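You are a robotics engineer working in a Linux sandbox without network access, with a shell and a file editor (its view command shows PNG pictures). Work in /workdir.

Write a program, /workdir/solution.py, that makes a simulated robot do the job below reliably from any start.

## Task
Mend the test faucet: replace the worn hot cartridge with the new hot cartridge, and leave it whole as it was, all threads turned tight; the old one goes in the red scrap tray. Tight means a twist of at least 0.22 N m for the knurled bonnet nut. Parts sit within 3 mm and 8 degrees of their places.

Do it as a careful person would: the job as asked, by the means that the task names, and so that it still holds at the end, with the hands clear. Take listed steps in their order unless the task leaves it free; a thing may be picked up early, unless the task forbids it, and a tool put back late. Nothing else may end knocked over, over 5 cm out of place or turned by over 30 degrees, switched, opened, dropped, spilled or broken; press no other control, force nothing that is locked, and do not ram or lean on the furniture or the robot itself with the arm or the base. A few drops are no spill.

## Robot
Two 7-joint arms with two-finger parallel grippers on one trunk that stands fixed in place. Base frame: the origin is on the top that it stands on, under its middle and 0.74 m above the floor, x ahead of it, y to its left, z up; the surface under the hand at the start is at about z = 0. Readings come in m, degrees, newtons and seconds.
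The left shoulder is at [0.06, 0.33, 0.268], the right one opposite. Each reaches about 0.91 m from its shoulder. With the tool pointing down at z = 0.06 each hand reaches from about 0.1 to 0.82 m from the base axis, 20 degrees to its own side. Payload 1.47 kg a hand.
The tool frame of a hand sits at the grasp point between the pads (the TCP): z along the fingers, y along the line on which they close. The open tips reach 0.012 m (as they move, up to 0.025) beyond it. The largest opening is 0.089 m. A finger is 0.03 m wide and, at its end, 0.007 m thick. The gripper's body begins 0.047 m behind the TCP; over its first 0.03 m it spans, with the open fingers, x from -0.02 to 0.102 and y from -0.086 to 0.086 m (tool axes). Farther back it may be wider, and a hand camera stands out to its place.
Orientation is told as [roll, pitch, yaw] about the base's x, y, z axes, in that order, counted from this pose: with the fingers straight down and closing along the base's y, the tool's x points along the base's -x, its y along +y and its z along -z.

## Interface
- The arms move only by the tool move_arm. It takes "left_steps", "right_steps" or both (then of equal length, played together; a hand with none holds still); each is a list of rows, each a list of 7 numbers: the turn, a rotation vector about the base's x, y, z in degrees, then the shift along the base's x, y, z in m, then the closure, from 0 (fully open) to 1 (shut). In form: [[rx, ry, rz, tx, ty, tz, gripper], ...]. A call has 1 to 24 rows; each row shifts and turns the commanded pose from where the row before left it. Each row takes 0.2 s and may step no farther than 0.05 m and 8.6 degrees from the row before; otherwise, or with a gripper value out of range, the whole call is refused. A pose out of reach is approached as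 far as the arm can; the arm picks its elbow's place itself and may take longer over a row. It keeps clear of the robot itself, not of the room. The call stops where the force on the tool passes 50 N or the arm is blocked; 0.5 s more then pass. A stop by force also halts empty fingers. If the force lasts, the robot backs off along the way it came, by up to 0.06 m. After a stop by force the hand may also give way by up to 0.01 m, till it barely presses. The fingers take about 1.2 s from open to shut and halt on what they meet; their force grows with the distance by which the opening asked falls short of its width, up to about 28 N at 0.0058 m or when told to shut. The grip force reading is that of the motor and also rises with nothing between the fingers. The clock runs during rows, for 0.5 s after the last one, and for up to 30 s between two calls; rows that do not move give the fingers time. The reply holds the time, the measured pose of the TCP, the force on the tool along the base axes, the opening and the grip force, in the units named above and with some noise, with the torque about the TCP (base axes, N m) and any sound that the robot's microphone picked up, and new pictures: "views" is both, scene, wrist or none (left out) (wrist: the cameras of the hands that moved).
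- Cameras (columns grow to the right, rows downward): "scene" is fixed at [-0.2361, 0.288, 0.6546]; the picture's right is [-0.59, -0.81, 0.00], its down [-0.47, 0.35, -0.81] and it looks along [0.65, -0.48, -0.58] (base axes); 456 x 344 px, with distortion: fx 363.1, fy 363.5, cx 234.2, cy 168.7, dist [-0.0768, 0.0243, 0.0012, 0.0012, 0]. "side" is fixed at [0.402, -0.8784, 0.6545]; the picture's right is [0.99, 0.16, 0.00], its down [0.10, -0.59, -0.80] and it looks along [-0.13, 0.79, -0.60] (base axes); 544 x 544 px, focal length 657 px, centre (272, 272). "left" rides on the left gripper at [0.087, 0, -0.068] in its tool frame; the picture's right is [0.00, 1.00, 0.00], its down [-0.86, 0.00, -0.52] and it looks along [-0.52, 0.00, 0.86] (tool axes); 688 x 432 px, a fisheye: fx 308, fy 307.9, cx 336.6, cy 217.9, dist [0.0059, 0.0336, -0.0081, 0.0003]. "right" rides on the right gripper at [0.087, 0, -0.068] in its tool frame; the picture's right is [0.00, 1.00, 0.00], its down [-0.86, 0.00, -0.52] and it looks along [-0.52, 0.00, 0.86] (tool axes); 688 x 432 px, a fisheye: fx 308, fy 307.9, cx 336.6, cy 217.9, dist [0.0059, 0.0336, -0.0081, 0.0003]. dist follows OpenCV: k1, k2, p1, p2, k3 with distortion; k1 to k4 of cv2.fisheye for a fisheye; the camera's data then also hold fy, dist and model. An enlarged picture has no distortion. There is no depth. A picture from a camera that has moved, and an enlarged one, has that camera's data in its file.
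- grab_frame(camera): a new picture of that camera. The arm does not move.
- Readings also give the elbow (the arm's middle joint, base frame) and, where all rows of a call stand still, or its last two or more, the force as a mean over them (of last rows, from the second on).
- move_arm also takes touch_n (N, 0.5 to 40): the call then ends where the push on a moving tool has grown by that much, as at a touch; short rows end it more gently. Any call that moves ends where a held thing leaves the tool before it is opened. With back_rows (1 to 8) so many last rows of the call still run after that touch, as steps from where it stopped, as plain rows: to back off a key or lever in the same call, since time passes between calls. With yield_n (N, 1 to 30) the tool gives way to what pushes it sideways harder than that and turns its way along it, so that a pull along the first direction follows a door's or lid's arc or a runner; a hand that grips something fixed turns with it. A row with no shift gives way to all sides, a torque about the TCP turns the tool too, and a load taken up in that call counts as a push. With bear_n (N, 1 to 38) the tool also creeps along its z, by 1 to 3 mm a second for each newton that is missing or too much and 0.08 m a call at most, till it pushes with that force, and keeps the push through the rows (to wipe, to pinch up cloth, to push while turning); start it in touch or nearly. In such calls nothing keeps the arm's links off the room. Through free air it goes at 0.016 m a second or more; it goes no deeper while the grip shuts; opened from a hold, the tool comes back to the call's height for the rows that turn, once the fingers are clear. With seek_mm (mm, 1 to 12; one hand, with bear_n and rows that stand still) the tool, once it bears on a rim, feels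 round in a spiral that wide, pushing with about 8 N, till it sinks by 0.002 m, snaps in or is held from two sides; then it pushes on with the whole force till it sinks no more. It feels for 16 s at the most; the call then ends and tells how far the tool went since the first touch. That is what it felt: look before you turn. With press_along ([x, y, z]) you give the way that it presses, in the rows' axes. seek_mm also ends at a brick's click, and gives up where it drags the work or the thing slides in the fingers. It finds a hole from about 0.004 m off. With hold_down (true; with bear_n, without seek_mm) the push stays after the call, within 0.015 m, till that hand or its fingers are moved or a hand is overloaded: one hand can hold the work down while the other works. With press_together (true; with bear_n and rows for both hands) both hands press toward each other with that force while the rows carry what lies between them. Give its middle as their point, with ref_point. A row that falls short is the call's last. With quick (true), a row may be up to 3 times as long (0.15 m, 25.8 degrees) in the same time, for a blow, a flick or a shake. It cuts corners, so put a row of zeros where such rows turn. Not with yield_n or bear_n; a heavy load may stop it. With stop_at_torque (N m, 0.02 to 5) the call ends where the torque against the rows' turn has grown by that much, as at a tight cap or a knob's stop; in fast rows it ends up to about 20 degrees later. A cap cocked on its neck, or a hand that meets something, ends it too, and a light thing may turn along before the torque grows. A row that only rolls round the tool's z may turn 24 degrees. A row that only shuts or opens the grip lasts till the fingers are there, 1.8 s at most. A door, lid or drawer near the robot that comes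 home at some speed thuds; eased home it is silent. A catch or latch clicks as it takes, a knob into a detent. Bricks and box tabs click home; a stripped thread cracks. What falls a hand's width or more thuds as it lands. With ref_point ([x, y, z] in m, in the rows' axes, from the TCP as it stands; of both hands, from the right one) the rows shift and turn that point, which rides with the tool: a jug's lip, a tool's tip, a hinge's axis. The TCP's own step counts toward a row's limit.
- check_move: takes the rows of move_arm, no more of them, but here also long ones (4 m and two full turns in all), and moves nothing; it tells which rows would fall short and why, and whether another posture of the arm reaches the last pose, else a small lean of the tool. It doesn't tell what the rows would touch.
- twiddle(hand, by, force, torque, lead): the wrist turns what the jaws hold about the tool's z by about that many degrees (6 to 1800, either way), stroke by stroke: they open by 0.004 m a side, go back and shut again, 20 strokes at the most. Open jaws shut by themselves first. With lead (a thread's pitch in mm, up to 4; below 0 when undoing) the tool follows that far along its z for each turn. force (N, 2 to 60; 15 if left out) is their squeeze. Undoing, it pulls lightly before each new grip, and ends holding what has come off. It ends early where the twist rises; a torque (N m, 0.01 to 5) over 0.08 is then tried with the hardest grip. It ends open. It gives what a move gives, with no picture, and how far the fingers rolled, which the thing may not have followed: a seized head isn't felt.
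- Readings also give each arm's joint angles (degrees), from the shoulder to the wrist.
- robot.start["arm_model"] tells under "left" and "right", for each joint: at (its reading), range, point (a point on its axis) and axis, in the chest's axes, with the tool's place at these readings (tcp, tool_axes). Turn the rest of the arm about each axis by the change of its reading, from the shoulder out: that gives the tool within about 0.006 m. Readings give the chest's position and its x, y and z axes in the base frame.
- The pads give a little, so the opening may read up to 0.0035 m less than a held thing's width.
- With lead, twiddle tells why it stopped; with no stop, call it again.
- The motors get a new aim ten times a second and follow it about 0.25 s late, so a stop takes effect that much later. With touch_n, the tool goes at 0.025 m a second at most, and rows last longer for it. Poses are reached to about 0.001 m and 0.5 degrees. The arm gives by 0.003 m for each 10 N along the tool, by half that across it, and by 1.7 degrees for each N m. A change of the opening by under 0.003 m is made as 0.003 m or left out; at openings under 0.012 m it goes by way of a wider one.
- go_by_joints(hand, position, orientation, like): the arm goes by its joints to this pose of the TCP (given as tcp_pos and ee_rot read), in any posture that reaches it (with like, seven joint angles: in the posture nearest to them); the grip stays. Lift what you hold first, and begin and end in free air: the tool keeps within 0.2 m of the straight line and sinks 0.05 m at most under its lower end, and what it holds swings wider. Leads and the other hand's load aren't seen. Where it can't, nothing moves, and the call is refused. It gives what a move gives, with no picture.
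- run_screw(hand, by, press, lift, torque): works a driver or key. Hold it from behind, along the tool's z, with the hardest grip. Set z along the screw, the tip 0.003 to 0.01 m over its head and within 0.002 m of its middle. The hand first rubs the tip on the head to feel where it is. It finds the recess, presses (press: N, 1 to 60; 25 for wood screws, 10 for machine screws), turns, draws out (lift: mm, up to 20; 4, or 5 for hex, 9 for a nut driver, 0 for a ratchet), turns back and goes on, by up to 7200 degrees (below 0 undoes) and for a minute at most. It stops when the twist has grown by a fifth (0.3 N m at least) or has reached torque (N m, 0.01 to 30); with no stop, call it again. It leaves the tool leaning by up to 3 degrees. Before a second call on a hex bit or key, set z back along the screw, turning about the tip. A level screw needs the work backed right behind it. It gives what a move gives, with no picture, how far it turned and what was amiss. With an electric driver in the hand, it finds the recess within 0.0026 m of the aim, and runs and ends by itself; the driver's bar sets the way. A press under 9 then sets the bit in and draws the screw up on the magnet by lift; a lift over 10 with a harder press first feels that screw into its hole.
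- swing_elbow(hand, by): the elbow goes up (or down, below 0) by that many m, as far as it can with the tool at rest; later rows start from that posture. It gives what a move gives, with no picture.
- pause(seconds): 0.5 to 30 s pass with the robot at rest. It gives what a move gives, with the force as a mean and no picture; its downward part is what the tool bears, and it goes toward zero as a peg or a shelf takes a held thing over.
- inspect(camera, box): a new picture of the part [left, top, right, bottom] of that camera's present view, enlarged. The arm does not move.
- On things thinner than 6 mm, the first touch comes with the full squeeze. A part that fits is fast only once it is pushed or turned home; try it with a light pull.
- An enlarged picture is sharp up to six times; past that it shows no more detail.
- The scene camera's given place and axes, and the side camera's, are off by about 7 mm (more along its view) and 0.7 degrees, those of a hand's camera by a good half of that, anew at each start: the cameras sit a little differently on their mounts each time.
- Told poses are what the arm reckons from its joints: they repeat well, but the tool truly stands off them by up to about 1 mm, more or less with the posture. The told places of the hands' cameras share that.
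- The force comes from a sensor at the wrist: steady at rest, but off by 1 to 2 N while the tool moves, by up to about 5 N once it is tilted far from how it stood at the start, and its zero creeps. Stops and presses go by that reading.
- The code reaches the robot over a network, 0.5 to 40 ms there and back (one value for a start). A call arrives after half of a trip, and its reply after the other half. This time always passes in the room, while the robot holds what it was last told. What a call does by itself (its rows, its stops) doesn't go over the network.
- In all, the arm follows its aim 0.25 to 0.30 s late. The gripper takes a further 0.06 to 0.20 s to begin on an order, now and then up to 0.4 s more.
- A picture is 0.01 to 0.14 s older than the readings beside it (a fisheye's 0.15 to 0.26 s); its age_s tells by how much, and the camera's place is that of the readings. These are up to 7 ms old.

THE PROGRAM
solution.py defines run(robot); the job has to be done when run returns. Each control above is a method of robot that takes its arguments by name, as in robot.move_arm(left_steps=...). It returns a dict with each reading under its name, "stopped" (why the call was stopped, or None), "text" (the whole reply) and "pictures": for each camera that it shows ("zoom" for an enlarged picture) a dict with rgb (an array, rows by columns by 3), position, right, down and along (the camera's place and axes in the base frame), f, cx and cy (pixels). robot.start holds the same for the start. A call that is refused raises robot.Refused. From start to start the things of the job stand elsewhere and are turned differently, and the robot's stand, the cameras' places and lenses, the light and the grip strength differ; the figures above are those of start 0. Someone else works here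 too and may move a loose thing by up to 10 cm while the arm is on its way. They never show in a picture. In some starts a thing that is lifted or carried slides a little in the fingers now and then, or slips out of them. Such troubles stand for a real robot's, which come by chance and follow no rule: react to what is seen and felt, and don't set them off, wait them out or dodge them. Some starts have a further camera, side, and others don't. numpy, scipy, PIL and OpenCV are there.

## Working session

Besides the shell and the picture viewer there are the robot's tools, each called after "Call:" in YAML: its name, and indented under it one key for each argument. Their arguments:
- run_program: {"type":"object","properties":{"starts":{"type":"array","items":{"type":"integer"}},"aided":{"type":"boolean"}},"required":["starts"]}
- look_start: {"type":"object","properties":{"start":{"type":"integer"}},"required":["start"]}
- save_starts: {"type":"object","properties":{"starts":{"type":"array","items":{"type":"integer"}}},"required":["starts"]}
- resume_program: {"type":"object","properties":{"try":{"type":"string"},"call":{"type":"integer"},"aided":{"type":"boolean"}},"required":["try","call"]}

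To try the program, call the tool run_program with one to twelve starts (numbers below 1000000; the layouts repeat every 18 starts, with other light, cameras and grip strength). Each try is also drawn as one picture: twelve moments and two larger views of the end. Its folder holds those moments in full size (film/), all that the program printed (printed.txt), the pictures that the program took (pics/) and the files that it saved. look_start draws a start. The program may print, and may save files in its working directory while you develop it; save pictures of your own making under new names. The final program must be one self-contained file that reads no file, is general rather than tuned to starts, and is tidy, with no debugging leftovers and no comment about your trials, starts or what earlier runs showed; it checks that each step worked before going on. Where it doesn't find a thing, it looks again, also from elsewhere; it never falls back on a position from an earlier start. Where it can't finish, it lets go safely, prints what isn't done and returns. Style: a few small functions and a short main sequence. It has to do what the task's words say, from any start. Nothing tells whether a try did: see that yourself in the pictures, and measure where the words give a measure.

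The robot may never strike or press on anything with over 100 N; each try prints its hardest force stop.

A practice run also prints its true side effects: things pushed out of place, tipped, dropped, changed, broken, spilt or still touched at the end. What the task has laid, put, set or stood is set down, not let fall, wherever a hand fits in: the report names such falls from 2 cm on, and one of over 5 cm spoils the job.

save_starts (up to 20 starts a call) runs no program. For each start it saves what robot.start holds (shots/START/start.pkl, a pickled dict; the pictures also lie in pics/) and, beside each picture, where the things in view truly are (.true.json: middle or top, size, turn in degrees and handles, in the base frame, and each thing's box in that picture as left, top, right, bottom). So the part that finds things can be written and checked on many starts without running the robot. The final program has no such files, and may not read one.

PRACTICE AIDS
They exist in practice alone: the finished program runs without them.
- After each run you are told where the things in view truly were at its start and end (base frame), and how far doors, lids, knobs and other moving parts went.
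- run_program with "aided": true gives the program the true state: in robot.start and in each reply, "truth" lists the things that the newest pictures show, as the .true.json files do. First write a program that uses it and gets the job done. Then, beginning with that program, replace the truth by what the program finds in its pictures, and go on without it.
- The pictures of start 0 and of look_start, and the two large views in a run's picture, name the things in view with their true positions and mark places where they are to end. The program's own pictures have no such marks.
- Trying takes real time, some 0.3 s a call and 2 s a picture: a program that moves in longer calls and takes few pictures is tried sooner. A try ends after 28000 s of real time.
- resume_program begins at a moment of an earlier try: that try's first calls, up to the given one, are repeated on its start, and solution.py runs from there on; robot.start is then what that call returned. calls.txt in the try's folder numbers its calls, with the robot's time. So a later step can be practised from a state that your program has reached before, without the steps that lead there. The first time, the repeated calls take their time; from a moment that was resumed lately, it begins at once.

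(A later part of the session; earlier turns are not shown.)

View /tmp/m.png

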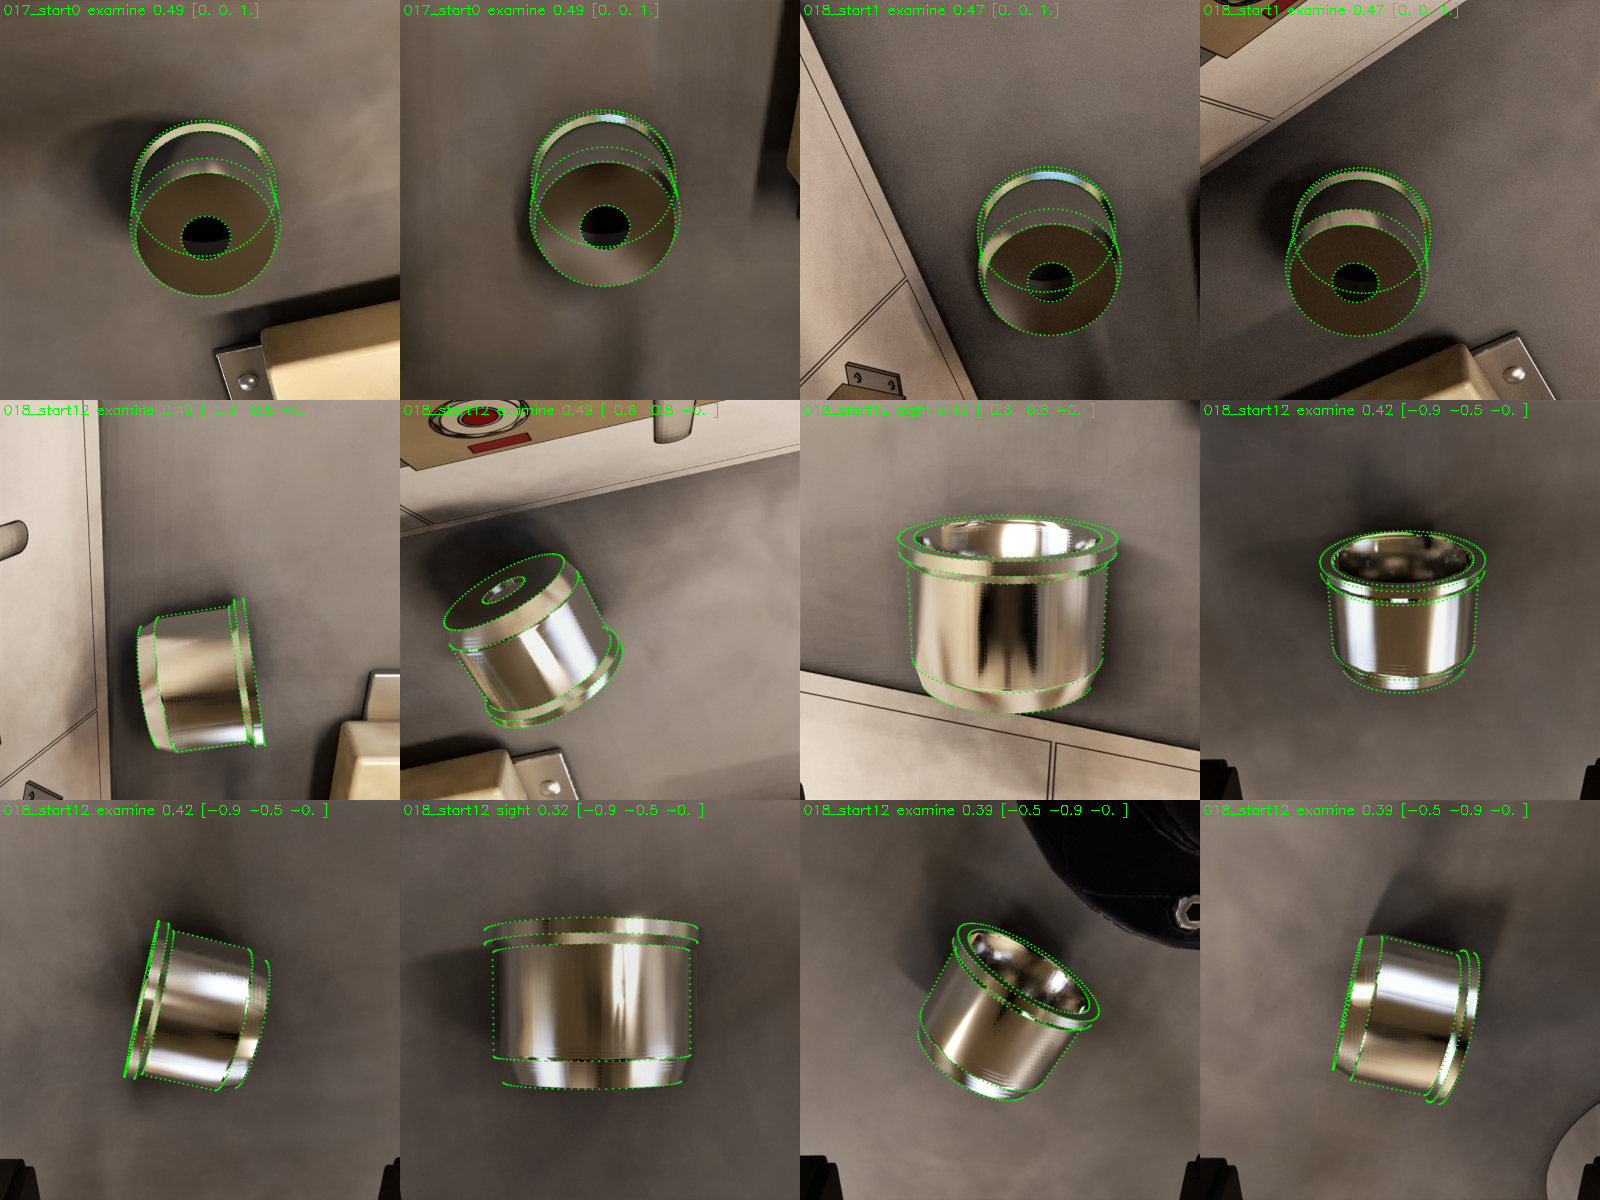

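```bash
cd /workdir; awk '/TROUBLE trim sleeve/{f=1} f' runs/018_start12/log.txt | grep -v "^PIC" | cut -c1-200 | head -120
```

```text
TROUBLE trim sleeve stopped in row 17 (right hand): the held thing left the tool; the commanded pose is now the measured one
  r t=99.1 [0.4866, -0.2181, 0.1526, -59.0, 0.0] F [-0.1, -0.2, 0.0] T [0.03, -0.02, 0.0] w 0.0 j [40, 0, -25, 130, 0, 50, -106] 
  r t=101.0 [0.4867, -0.2181, 0.1526, -58.9, 0.0] F [-0.2, -0.2, 0.0] T [0.04, -0.03, 0.0] w 0.0628 j [40, 0, -25, 130, 0, 50, -106] 
  r t=102.0 [0.4867, -0.2184, 0.1625, -59.0, 0.0] F [-0.4, -0.3, -0.5] T [0.04, -0.05, 0.0] w 0.0628 j [40, -1, -25, 129, 0, 52, -106] 
   route 4 top 0.16 plan 0.3s [0.486, -0.218, 0.13, -60.0, 0.0] cost 0 [39.0, 2.0, -25.0, 132.0, 1.0, 46.0, -106.0]
  r t=103.2 [0.4862, -0.2193, 0.1301, -60.0, 0.0] F [-0.2, -0.1, 0.1] T [0.01, -0.03, 0.0] w 0.0628 j [39, 2, -25, 132, 1, 46, -106] 
  r t=104.2 [0.4861, -0.2191, 0.1304, -60.0, 0.0] F [-0.2, 0.2, 0.1] T [-0.04, -0.03, 0.0] w 0.0628 j [39, 2, -25, 132, 1, 46, -106] 
   route 11 top 0.13 plan 0.3s [0.486, -0.218, 0.13, -135.0, 0.0] cost 8 [41.0, 3.0, -26.0, 132.0, 2.0, 46.0, -32.0]
  r t=106.9 [0.4864, -0.2192, 0.1302, -135.0, -0.1] F [0.1, 0.3, -0.3] T [-0.04, 0.02, 0.0] w 0.0628 j [39, 3, -24, 132, 1, 46, -31] 
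  r t=107.8 [0.4863, -0.2192, 0.1302, -134.8, -0.1] F [0.2, 0.4, -0.3] T [-0.06, 0.03, 0.01] w 0.0628 j [39, 3, -24, 132, 1, 46, -32] 
FIT trim sleeve score 0.13 [299.5  80.3  24.2] axis [-0.57 -0.82  0.01] mark was -59 err [-10.6 -32.1   0.2] yaw -35.0 tilt 90
  r t=111.4 [0.4863, -0.2192, 0.1302, -134.8, -0.1] F [0.2, 0.3, -0.2] T [-0.04, 0.04, 0.0] w 0.0888 j [39, 3, -24, 132, 1, 46, -32] 
   route 26 top 0.33 plan 1.2s [0.21, -0.04, 0.33, -2.366, 0.0] cost 13 [75.0, -30.0, -9.0, 128.0, -5.0, 82.0, -110.0]
  r t=116.8 [0.2265, -0.0507, 0.3303, -9.8993, -0.4] F [0.0, 0.1, 0.0] T [-0.01, 0.01, 0.0] w 0.0888 j [74, -31, -11, 128, -6, 82, -105] 
  r t=117.6 [0.2111, -0.04, 0.33, -2.3, -0.0] F [-0.1, -0.2, -0.3] T [0.04, -0.02, 0.0] w 0.0888 j [76, -30, -10, 128, -5, 82, -110] 
  r t=118.6 [0.2112, -0.0401, 0.3299, -2.4, -0.0] F [0.0, -0.3, -0.1] T [0.05, -0.01, 0.0] w 0.0888 j [76, -30, -10, 128, -5, 82, -110] 
   route 10 top 0.33 plan 0.3s [0.21, -0.04, 0.33, -72.366, 0.0] cost 7 [61.0, -30.0, 1.0, 128.0, 1.0, 82.0, -46.0]
  r t=121.1 [0.211, -0.0398, 0.3302, -72.6002, -0.1] F [-0.1, -0.1, 0.0] T [0.02, -0.01, 0.0] w 0.0888 j [62, -30, 1, 128, 0, 82, -45] 
  r t=122.1 [0.2114, -0.0402, 0.33, -72.5002, -0.1] F [-0.5, -0.1, -0.1] T [0.02, -0.07, 0.0] w 0.0888 j [62, -30, 1, 128, 0, 82, -45] 
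   route 13 top 0.33 plan 0.3s [0.21, -0.04, 0.33, -162.366, 0.0] cost 9 [42.0, -31.0, 15.0, 128.0, 8.0, 83.0, 37.0]
  r t=125.1 [0.2115, -0.0398, 0.3304, -162.6, 0.0] F [-0.2, -0.2, -0.2] T [0.03, -0.02, 0.0] w 0.0888 j [42, -31, 15, 128, 8, 83, 37] 
  r t=126.1 [0.2114, -0.0398, 0.3303, -162.4, 0.0] F [-0.2, -0.1, -0.2] T [0.02, -0.02, 0.0] w 0.0888 j [43, -31, 15, 128, 8, 82, 37] 
   route 10 top 0.33 plan 0.2s [0.21, -0.04, 0.33, -232.366, 0.0] cost 7 [27.0, -34.0, 26.0, 127.0, 15.0, 84.0, 100.0]
  r t=128.5 [0.2111, -0.0399, 0.3296, -232.4, 0.1] F [-0.4, -0.1, -0.2] T [0.01, -0.06, 0.0] w 0.0888 j [27, -34, 26, 127, 14, 84, 100] 
  r t=129.5 [0.211, -0.0399, 0.3295, -232.3, 0.1] F [-0.3, -0.1, 0.1] T [0.02, -0.05, 0.0] w 0.0888 j [27, -34, 26, 127, 14, 84, 100] 
changed [([0.26, 0.112, 0.0], 1.61), ([-0.036, 0.022, 0.03], 0.52), ([0.308, 0.11, 0.0], 0.49), ([0.278, 0.148, 0.0], 0.3), ([0.228, 0.136, 0.0], 0.28), ([-0.064, 0.024, 0.0], 0.21), ([-0.176, 0.034, 
shaped [([0.28, 0.114, 0.0], 0.16), ([0.25, 0.108, 0.0], 0.11), ([-0.282, -0.168, 0.0], 0.1), ([0.446, 0.078, 0.0], 0.1)]
  r t=137.6 [0.211, -0.0399, 0.3296, -232.3, 0.1] F [-0.5, -0.3, 0.0] T [0.05, -0.08, 0.0] w 0.0888 j [38, -32, 18, 128, 10, 83, 105] ['right hand out of reach, approached as far as the arm can: row 1
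   route 23 top 0.33 plan 8.1s [0.508, -0.183, 0.13, -225.0, 0.0] cost 1 [25.0, 8.0, -7.0, 125.0, 1.0, 47.0, 62.0]
  r t=142.6 [0.5091, -0.1831, 0.1301, -224.9002, -0.1] F [0.1, 0.1, 0.1] T [-0.01, 0.02, 0.0] w 0.0888 j [22, 8, -4, 125, 1, 47, 62] 
  r t=143.6 [0.5088, -0.183, 0.1296, -224.9, 0.0] F [-0.3, -0.2, 0.0] T [0.03, -0.05, 0.0] w 0.0888 j [22, 8, -4, 125, 1, 47, 62] 
   route 11 top 0.13 plan 0.3s [0.508, -0.183, 0.13, -150.0, 0.0] cost 8 [17.0, 8.0, 1.0, 125.0, -0.0, 47.0, -12.0]
  r t=146.3 [0.509, -0.1827, 0.1295, -149.7, 0.0] F [-0.3, 0.0, 0.3] T [0.0, -0.04, 0.0] w 0.0888 j [16, 8, 2, 125, 0, 48, -12] 
  r t=147.2 [0.509, -0.1828, 0.1297, -149.8, -0.0] F [-0.3, 0.1, 0.3] T [-0.02, -0.05, 0.0] w 0.0888 j [16, 8, 2, 125, 0, 48, -12] 
FIT trim sleeve score 0.49 [284.2 109.8  24.2] axis [ 0.57  0.82 -0.01] mark was -59 err [-0.7 -0.4  0.2] yaw -35.0 tilt 90
  r t=150.7 [0.509, -0.1827, 0.1296, -149.8, -0.0] F [-0.4, 0.0, 0.1] T [0.0, -0.05, 0.0] w 0.0628 j [16, 8, 2, 125, 0, 48, -12] 
   route 22 top 0.13 plan 0.3s [0.497, -0.158, 0.037, -304.747, 10.0] cost 548 [30.0, 23.0, -7.0, 120.0, -3.0, 46.0, 151.0]
  r t=155.5 [0.5036, -0.1484, 0.1108, 55.1, 10.1] F [0.0, -0.5, 0.3] T [0.07, -0.01, 0.0] w 0.0628 j [34, 17, -10, 115, -3, 57, 150] 
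  r t=156.5 [0.5033, -0.1485, 0.1109, 55.1, 10.1] F [0.1, -0.4, 0.1] T [0.05, 0.02, 0.0] w 0.0628 j [34, 17, -10, 115, -3, 57, 150] 
FIT trim sleeve score 0.43 [283.1 110.3  24.2] axis [ 0.57  0.82 -0.01] mark was -35 err [-1.1  0.8  0.2] yaw -35.0 tilt 90
  r t=157.6 [0.5024, -0.1481, 0.111, 55.2, 10.1] F [0.4, -0.2, 0.2] T [0.04, 0.05, -0.01] w 0.0628 j [34, 16, -10, 115, -3, 57, 150] 
  r t=160.5 [0.4964, -0.1564, 0.0516, 55.0825, 10.1] F [0.6, 0.1, 0.2] T [0.0, 0.09, -0.01] w 0.0628 j [34, 21, -10, 120, -2, 48, 150] 
  r t=161.9 [0.4965, -0.1565, 0.0371, 55.0825, 10.1] F [0.1, 0.2, 0.3] T [-0.02, 0.02, 0.0] w 0.0628 j [33, 23, -10, 120, -2, 46, 150] 
  r t=163.9 [0.4964, -0.1566, 0.0369, 55.0825, 10.1] F [0.2, 0.2, 0.6] T [0.0, 0.02, 0.0] w 0.046 j [33, 23, -10, 120, -2, 46, 150] 
  r t=165.2 [0.497, -0.1561, 0.0469, 55.0825, 10.1] F [0.0, 0.0, -0.1] T [0.01, -0.01, 0.0] w 0.046 j [34, 22, -10, 120, -2, 47, 150] 
  r t=167.2 [0.5024, -0.1476, 0.1119, 55.2, 10.1] F [0.5, -0.4, -0.4] T [0.06, 0.08, -0.02] w 0.046 j [34, 16, -10, 115, -3, 57, 150] 
   route 38 top 0.24 plan 0.8s [-0.093, -0.119, 0.037, -150.0, 9.39] cost 107 [91.0, -19.0, 48.0, 170.0, 11.0, 27.0, 96.0]
  r t=172.8 [0.0555, -0.1268, 0.2397, -188.748, 9.2002] F [0.4, 0.3, -0.7] T [-0.03, 0.05, 0.0] w 0.046 j [82, -58, 14, 157, 3, 82, 98] 
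  r t=176.0 [-0.0923, -0.1192, 0.0773, -149.9838, 9.3] F [-0.4, 0.3, -0.7] T [-0.03, -0.06, -0.01] w 0.046 j [98, -30, 40, 168, 15, 39, 92] 
  r t=177.8 [-0.0929, -0.1194, 0.0457, -149.8838, 9.3] F [-0.3, 0.3, -0.4] T [-0.05, -0.04, -0.01] w 0.046 j [94, -22, 45, 170, 13, 29, 95] 
  r t=179.7 [-0.093, -0.1189, 0.0367, -149.868, 9.2001] F [-0.4, 0.0, 0.6] T [0.0, -0.02, -0.01] w 0.046 j [91, -19, 47, 170, 11, 26, 96] ['stopped in row 7 (right hand): TOUCH']
  r t=181.1 [-0.093, -0.1189, 0.0366, -149.868, 9.2001] F [-0.3, 0.2, 0.3] T [-0.02, -0.03, -0.01] w 0.0631 j [91, -19, 47, 170, 11, 26, 96] 
  r t=182.4 [-0.101, -0.1247, 0.1112, -149.9515, 9.3002] F [0.2, 0.2, -0.3] T [-0.02, 0.02, -0.01] w 0.0631 j [101, -37, 38, 165, 17, 48, 90] 
  r t=183.6 [-0.1013, -0.1236, 0.1107, -149.9838, 9.3] F [-0.2, 0.1, -0.5] T [-0.01, -0.04, -0.01] w 0.0631 j [120, -31, 16, 166, -1, 47, 104] ['right hand out of reach, approached as far as the arm c
   route 4 top 0.13 plan 2.7s [-0.084, -0.114, 0.13, -150.0, 0.0] cost 0 [120.0, -36.0, 5.0, 166.0, 4.0, 50.0, 91.0]
  r t=184.8 [-0.0841, -0.1143, 0.1305, -150.2, -0.0] F [0.2, 0.0, 0.1] T [0.0, 0.03, 0.0] w 0.0631 j [119, -36, 5, 165, 4, 51, 91] 
  r t=185.8 [-0.0842, -0.1138, 0.1303, -150.3003, 0.1] F [-0.4, -0.1, 0.2] T [0.01, -0.05, 0.0] w 0.0631 j [119, -36, 6, 165, 4, 51, 91] 
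   route 11 top 0.13 plan 2.3s [-0.084, -0.114, 0.13, -225.0, 0.0] cost 61 [104.0, -38.0, 21.0, 165.0, 16.0, 52.0, 156.0]
  r t=189.5 [-0.0839, -0.114, 0.1305, -225.2, 0.0] F [-0.2, 0.3, -0.2] T [-0.05, -0.03, -0.01] w 0.0631 j [104, -38, 22, 165, 17, 52, 156] 
  r t=190.5 [-0.0839, -0.1141, 0.1304, -225.0, 0.0] F [-0.1, 0.2, -0.3] T [-0.03, -0.01, -0.01] w 0.0631 j [104, -38, 21, 165, 17, 52, 156] 
FIT trim sleeve score 0.42 [-159.1 -257.7   24. ] axis [-0.86 -0.51 -0.  ] mark was 120 err [ 1.  -1.4  1. ] yaw 120.0 tilt 90
  r t=193.7 [-0.0839, -0.1141, 0.1304, -225.0, 0.0] F [-0.1, 0.1, -0.3] T [-0.01, -0.02, -0.01] w 0.0631 j [104, -38, 21, 165, 17, 52, 156] 
   route 14 top 0.13 plan 1.4s [-0.094, -0.12, 0.035, -149.47, 30.0] cost 427 [102.0, -6.0, 42.0, 161.0, -36.0, 42.0, 145.0]
  r t=197.1 [-0.1193, -0.1362, 0.1019, -149.7503, 30.2001] F [-0.8, 0.5, -0.9] T [-0.03, -0.16, -0.07] w 0.0631 j [113, -20, 40, 158, -16, 54, 131] 
  r t=198.1 [-0.1195, -0.1361, 0.1023, -149.6498, 30.1001] F [-1.0, 0.2, -0.7] T [-0.01, -0.17, -0.05] w 0.0631 j [113, -20, 40, 158, -16, 54, 130] 
FIT trim sleeve score 0.32 [-160.8 -256.7   24. ] axis [-0.86 -0.51 -0.  ] mark was 121 err [0.5 0.6 1. ] yaw 120.0 tilt 90
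  r t=199.2 [-0.1197, -0.1344, 0.1021, -149.7, 30.1] F [-1.1, 0.1, -0.7] T [0.01, -0.19, -0.05] w 0.0631 j [113, -20, 40, 158, -17, 54, 131] 
  r t=202.1 [-0.0941, -0.1183, 0.0505, -149.7, 30.0] F [-0.9, 0.5, -0.7] T [-0.04, -0.17, -0.07] w 0.0631 j [104, -11, 42, 162, -30, 43, 139] 
  r t=203.5 [-0.0941, -0.1184, 0.0358, -149.7, 30.0] F [-0.8, 0.5, -0.5] T [-0.04, -0.14, -0.06] w 0.0631 j [101, -6, 43, 161, -36, 42, 144] 
  r t=205.1 [-0.0942, -0.1184, 0.0357, -149.6498, 30.1001] F [-0.7, 0.4, -0.4] T [-0.03, -0.15, -0.06] w 0.046 j [101, -6, 43, 161, -36, 42, 144] 
  r t=206.4 [-0.0937, -0.119, 0.0451, -149.65, 30.0001] F [-0.6, 0.6, -0.9] T [-0.06, -0.12, -0.07] w 0.046 j [102, -9, 43, 162, -32, 43, 141] 
  r t=208.4 [-0.12, -0.1342, 0.1017, -149.6498, 30.1001] F [-0.8, 0.7, -1.3] T [-0.06, -0.17, -0.09] w 0.046 j [114, -20, 39, 158, -17, 54, 131] 
  r t=209.6 [-0.1201, -0.134, 0.1017, -149.6498, 30.1001] F [-0.6, 0.7, -1.1] T [-0.06, -0.12, -0.07] w 0.046 j [128, -17, 24, 157, -23, 56, 136] ['right hand out of reach, approached as far as the ar
   route 7 top 0.10 plan 3.4s [-0.119, -0.098, 0.036, -120.0, 30.016] cost 111 [117.0, -7.0, 24.0, 164.0, -60.0, 31.0, 136.0]
  r t=211.8 [-0.1184, -0.0986, 0.075, -119.8498, 30.1001] F [-1.5, 0.4, -1.1] T [0.0, -0.22, -0.12] w 0.046 j [124, -18, 20, 166, -45, 35, 121] 
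  r t=213.7 [-0.1191, -0.0987, 0.0447, -119.8997, 30.1003] F [-1.2, -0.1, -1.5] T [0.09, -0.19, -0.08] w 0.046 j [119, -10, 23, 165, -56, 32, 132] 
  r t=215.5 [-0.1195, -0.0982, 0.0359, -119.8997, 30.1003] F [-1.3, 0.8, -0.3] T [-0.05, -0.19, -0.11] w 0.046 j [118, -7, 23, 164, -60, 31, 136] ['stopped in row 6 (right hand): TOUCH']
  r t=216.8 [-0.1195, -0.0982, 0.0358, -119.8997, 30.1003] F [-1.0, 0.5, -0.6] T [-0.02, -0.16, -0.08] w 0.0631 j [118, -7, 23, 164, -61, 31, 136] 
  r t=218.2 [-0.1331, -0.1241, 0.1026, -119.8495, 30.1006] F [-1.3, 0.2, -0.8] T [0.03, -0.2, -0.1] w 0.0631 j [130, -25, 23, 166, -32, 42, 115] 
   route 9 top 0.13 plan 0.2s [-0.113, -0.086, 0.13, -90.0, 0.0] cost 18 [144.0, -27.0, -20.0, 159.0, -12.0, 47.0, 44.0]
  r t=220.5 [-0.1121, -0.0858, 0.1298, -90.1, 0.2] F [-0.1, 0.3, -0.1] T [-0.04, -0.01, 0.0] w 0.0631 j [143, -27, -19, 159, -12, 47, 44] 
  r t=221.5 [-0.1121, -0.0858, 0.1298, -90.1, 0.2] F [0.1, 0.3, -0.1] T [-0.05, 0.01, 0.0] w 0.0631 j [143, -27, -19, 159, -12, 47, 44] 
   route 11 top 0.13 plan 0.3s [-0.113, -0.086, 0.13, -15.0, 0.0] cost 23 [157.0, -30.0, -33.0, 158.0, -21.0, 50.0, -23.0]
  r t=224.2 [-0.1123, -0.0861, 0.1295, -15.1, 0.1] F [-0.2, -0.2, 0.3] T [0.03, -0.03, 0.0] w 0.0631 j [155, -30, -31, 158, -20, 49, -24] 
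  r t=225.1 [-0.1124, -0.0861, 0.1296, -15.3, 0.1] F [-0.3, 0.0, 0.4] T [0.01, -0.05, 0.0] w 0.0631 j [155, -30, -31, 158, -20, 49, -24] 
FIT trim sleeve score 0.39 [-199.1 -259.7   24.1] axis [-0.49 -0.87 -0.  ] mark was 150 err [ 1.3 -0.5  1.1] yaw 150.0 tilt 90
  r t=228.2 [-0.1124, -0.0862, 0.1296, -15.3, 0.1] F [-0.2, -0.2, 0.2] T [0.03, -0.04, 0.0] w 0.0631 j [155, -30, -31, 158, -20, 49, -24] 
  r t=229.2 [-0.1124, -0.0865, 0.1295, -15.3, 0.1] F [0.2, 0.2, 0.1] T [-0.03, 0.02, 0.0] w 0.0631 j [146, -28, -22, 159, -13, 48, -29] ['right hand out of reach, approached as far as the arm can: row
   route 14 top 0.13 plan 2.5s [-0.119, -0.099, 0.035, 60.426, -30.0] cost 316 [151.0, -6.0, -11.0, 164.0, -64.0, 34.0, -42.0]
  r t=232.4 [-0.1325, -0.1249, 0.1018, 60.3503, -29.8001] F [-1.4, 0.1, -0.7] T [0.03, -0.22, -0.1] w 0.0631 j [151, -23, 1, 165, -42, 47, -57] 
  r t=233.3 [-0.1327, -0.1248, 0.1022, 60.3, -29.8] F [-1.3, 0.2, -0.4] T [0.01, -0.2, -0.1] w 0.0631 j [151, -23, 1, 165, -42, 47, -57] 
FIT trim sleeve score 0.50 [-199.8 -260.5   24.1] axis [-0.49 -0.87 -0.  ] mark was 150 err [ 0.2 -0.6  1.1] yaw 150.0 tilt 90
  r t=234.4 [-0.1338, -0.1245, 0.102, 60.3, -29.8] F [-1.2, 0.2, -1.1] T [0.05, -0.19, -0.08] w 0.0631 j [151, -23, 1, 165, -42, 47, -57] 
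  r t=237.4 [-0.1192, -0.0986, 0.0501, 60.3, -29.7] F [-1.6, 0.4, -0.9] T [0.02, -0.24, -0.13] w 0.0631 j [142, -10, -1, 165, -58, 35, -48] 
  r t=238.7 [-0.1192, -0.0993, 0.0351, 60.4, -29.7] F [-1.1, 0.0, -0.7] T [0.04, -0.17, -0.08] w 0.0631 j [141, -6, 0, 164, -63, 33, -43] 
  r t=240.3 [-0.1192, -0.0993, 0.0352, 60.4, -29.7] F [-1.2, -0.2, 0.1] T [0.03, -0.17, -0.08] w 0.046 j [141, -6, 0, 164, -63, 33, -43] 
  r t=241.7 [-0.1189, -0.0991, 0.0447, 60.4, -29.7] F [-1.6, 0.6, -1.1] T [-0.02, -0.24, -0.13] w 0.046 j [141, -9, 0, 165, -60, 34, -46] 
  r t=243.7 [-0.1334, -0.1253, 0.1015, 60.4, -29.8] F [-1.5, 0.4, -1.2] T [0.0, -0.23, -0.12] w 0.046 j [150, -23, 1, 165, -42, 47, -57] 
   route 57 top 0.30 plan 2.5s [0.491, -0.234, 0.038, -240.0, 50.0] cost 145 [36.0, 22.0, -4.0, 132.0, -67.0, 55.0, 147.0]
  r t=249.9 [0.124, -0.1696, 0.2991, -62.9098, 2.8] F [-0.7, 0.2, -0.6] T [-0.03, -0.09, -0.01] w 0.046 j [102, -71, -17, 150, -16, 97, -24] 
  r t=255.3 [0.4944, -0.2339, 0.2753, -240.0695, 50.2005] F [1.5, -0.5, 0.3] T [0.1, 0.17, -0.12] w 0.046 j [30, -6, 5, 126, -52, 74, 117] 
  r t=257.5 [0.4939, -0.2333, 0.0767, -240.0698, 50.1005] F [1.0, -0.2, 0.2] T [0.08, 0.12, -0.09] w 0.046 j [29, 17, 4, 132, -66, 59, 143] 
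  r t=259.3 [0.4939, -0.2338, 0.0462, -240.0468, 50.0002] F [1.3, -0.6, 0.2] T [0.12, 0.15, -0.09] w 0.046 j [29, 21, 4, 131, -68, 57, 147] 
  r t=261.2 [0.494, -0.2338, 0.0379, -240.1468, 50.0002] F [1.3, -0.4, 1.3] T [0.14, 0.16, -0.08] w 0.046 j [29, 23, 3, 131, -69, 57, 148] ['stopped in row 7 (right hand): TOUCH']
  r t=262.5 [0.494, -0.2339, 0.0379, -240.0702, 50.0005] F [1.1, -0.4, 0.7] T [0.11, 0.15, -0.09] w 0.0631 j [29, 23, 3, 131, -69, 57, 148] 
  r t=263.9 [0.4703, -0.1942, 0.0912, -240.0702, 50.0005] F [1.7, -0.4, 0.5] T [0.1, 0.19, -0.15] w 0.0631 j [32, 15, 8, 131, -60, 64, 143] 
   route 10 top 0.13 plan 0.3s [0.498, -0.241, 0.13, -240.0, 0.0] cost 0 [14.0, 3.0, -2.0, 130.0, 0.0, 46.0, 71.0]
  r t=266.4 [0.4982, -0.241, 0.1302, -239.799, 0.3] F [0.0, 0.0, -0.5] T [0.0, 0.0, -0.01] w 0.0631 j [14, 3, -2, 130, 0, 46, 71] 
  r t=267.3 [0.498, -0.2408, 0.1302, -239.8986, 0.4] F [0.2, 0.1, -0.4] T [-0.02, 0.03, 0.0] w 0.0631 j [14, 3, -2, 130, 0, 46, 72] 
   route 11 top 0.13 plan 0.3s [0.498, -0.241, 0.13, -165.0, 0.0] cost 8 [11.0, 3.0, -0.0, 130.0, -0.0, 46.0, -4.0]
  r t=270.0 [0.4981, -0.2407, 0.1303, -164.9, 0.0] F [-0.2, 0.1, -0.1] T [-0.01, -0.03, -0.01] w 0.0631 j [11, 3, 0, 130, 0, 46, -4] 
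  r t=270.9 [0.4981, -0.2407, 0.1301, -165.0, 0.0] F [-0.3, 0.0, 0.0] T [0.0, -0.03, -0.01] w 0.0631 j [11, 3, 0, 130, 0, 46, -4] 
FIT trim sleeve score 0.53 [343.2  61.5  17.5] axis [0. 0. 1.] mark was -150 err [-0.  -0.2 -0.5] yaw -150.0 tilt 0
STEP take off the bonnet nut
  r t=274.3 [0.4981, -0.2407, 0.13, -165.0, 0.0] F [-0.2, 0.2, 0.0] T [-0.03, -0.02, -0.01] w 0.0559 j [11, 3, 0, 130, 0, 46, -4] 
   route 21 top 0.20 plan 0.4s [0.213, -0.043, 0.069, -14.937, 0.0] cost 12 [48.0, -10.0, 15.0, 158.0, 5.0, 32.0, -107.0]
  r t=278.9 [0.2116, -0.0439, 0.1435, -134.6998, 0.1] F [-0.4, -0.1, -0.1] T [0.02, -0.06, 0.0] w 0.0559 j [36, -24, 26, 153, 14, 50, 6] 
  r t=279.9 [0.2117, -0.0439, 0.1438, -134.6997, 0.2] F [-0.4, -0.1, -0.2] T [0.02, -0.05, 0.0] w 0.0559 j [36, -24, 26, 153, 14, 50, 6] 
FIT bonnet nut score 0.48 [ 0.4 -0.5 50.5] axis [0. 0. 1.] mark was -45 err [ 0.6 -2.  -0.5] yaw -45.0 tilt 0
  r t=280.9 [0.213, -0.0445, 0.1436, -134.6997, 0.2] F [0.0, 0.2, -0.2] T [-0.03, 0.01, -0.01] w 0.0559 j [36, -24, 26, 153, 14, 50, 6] 
```

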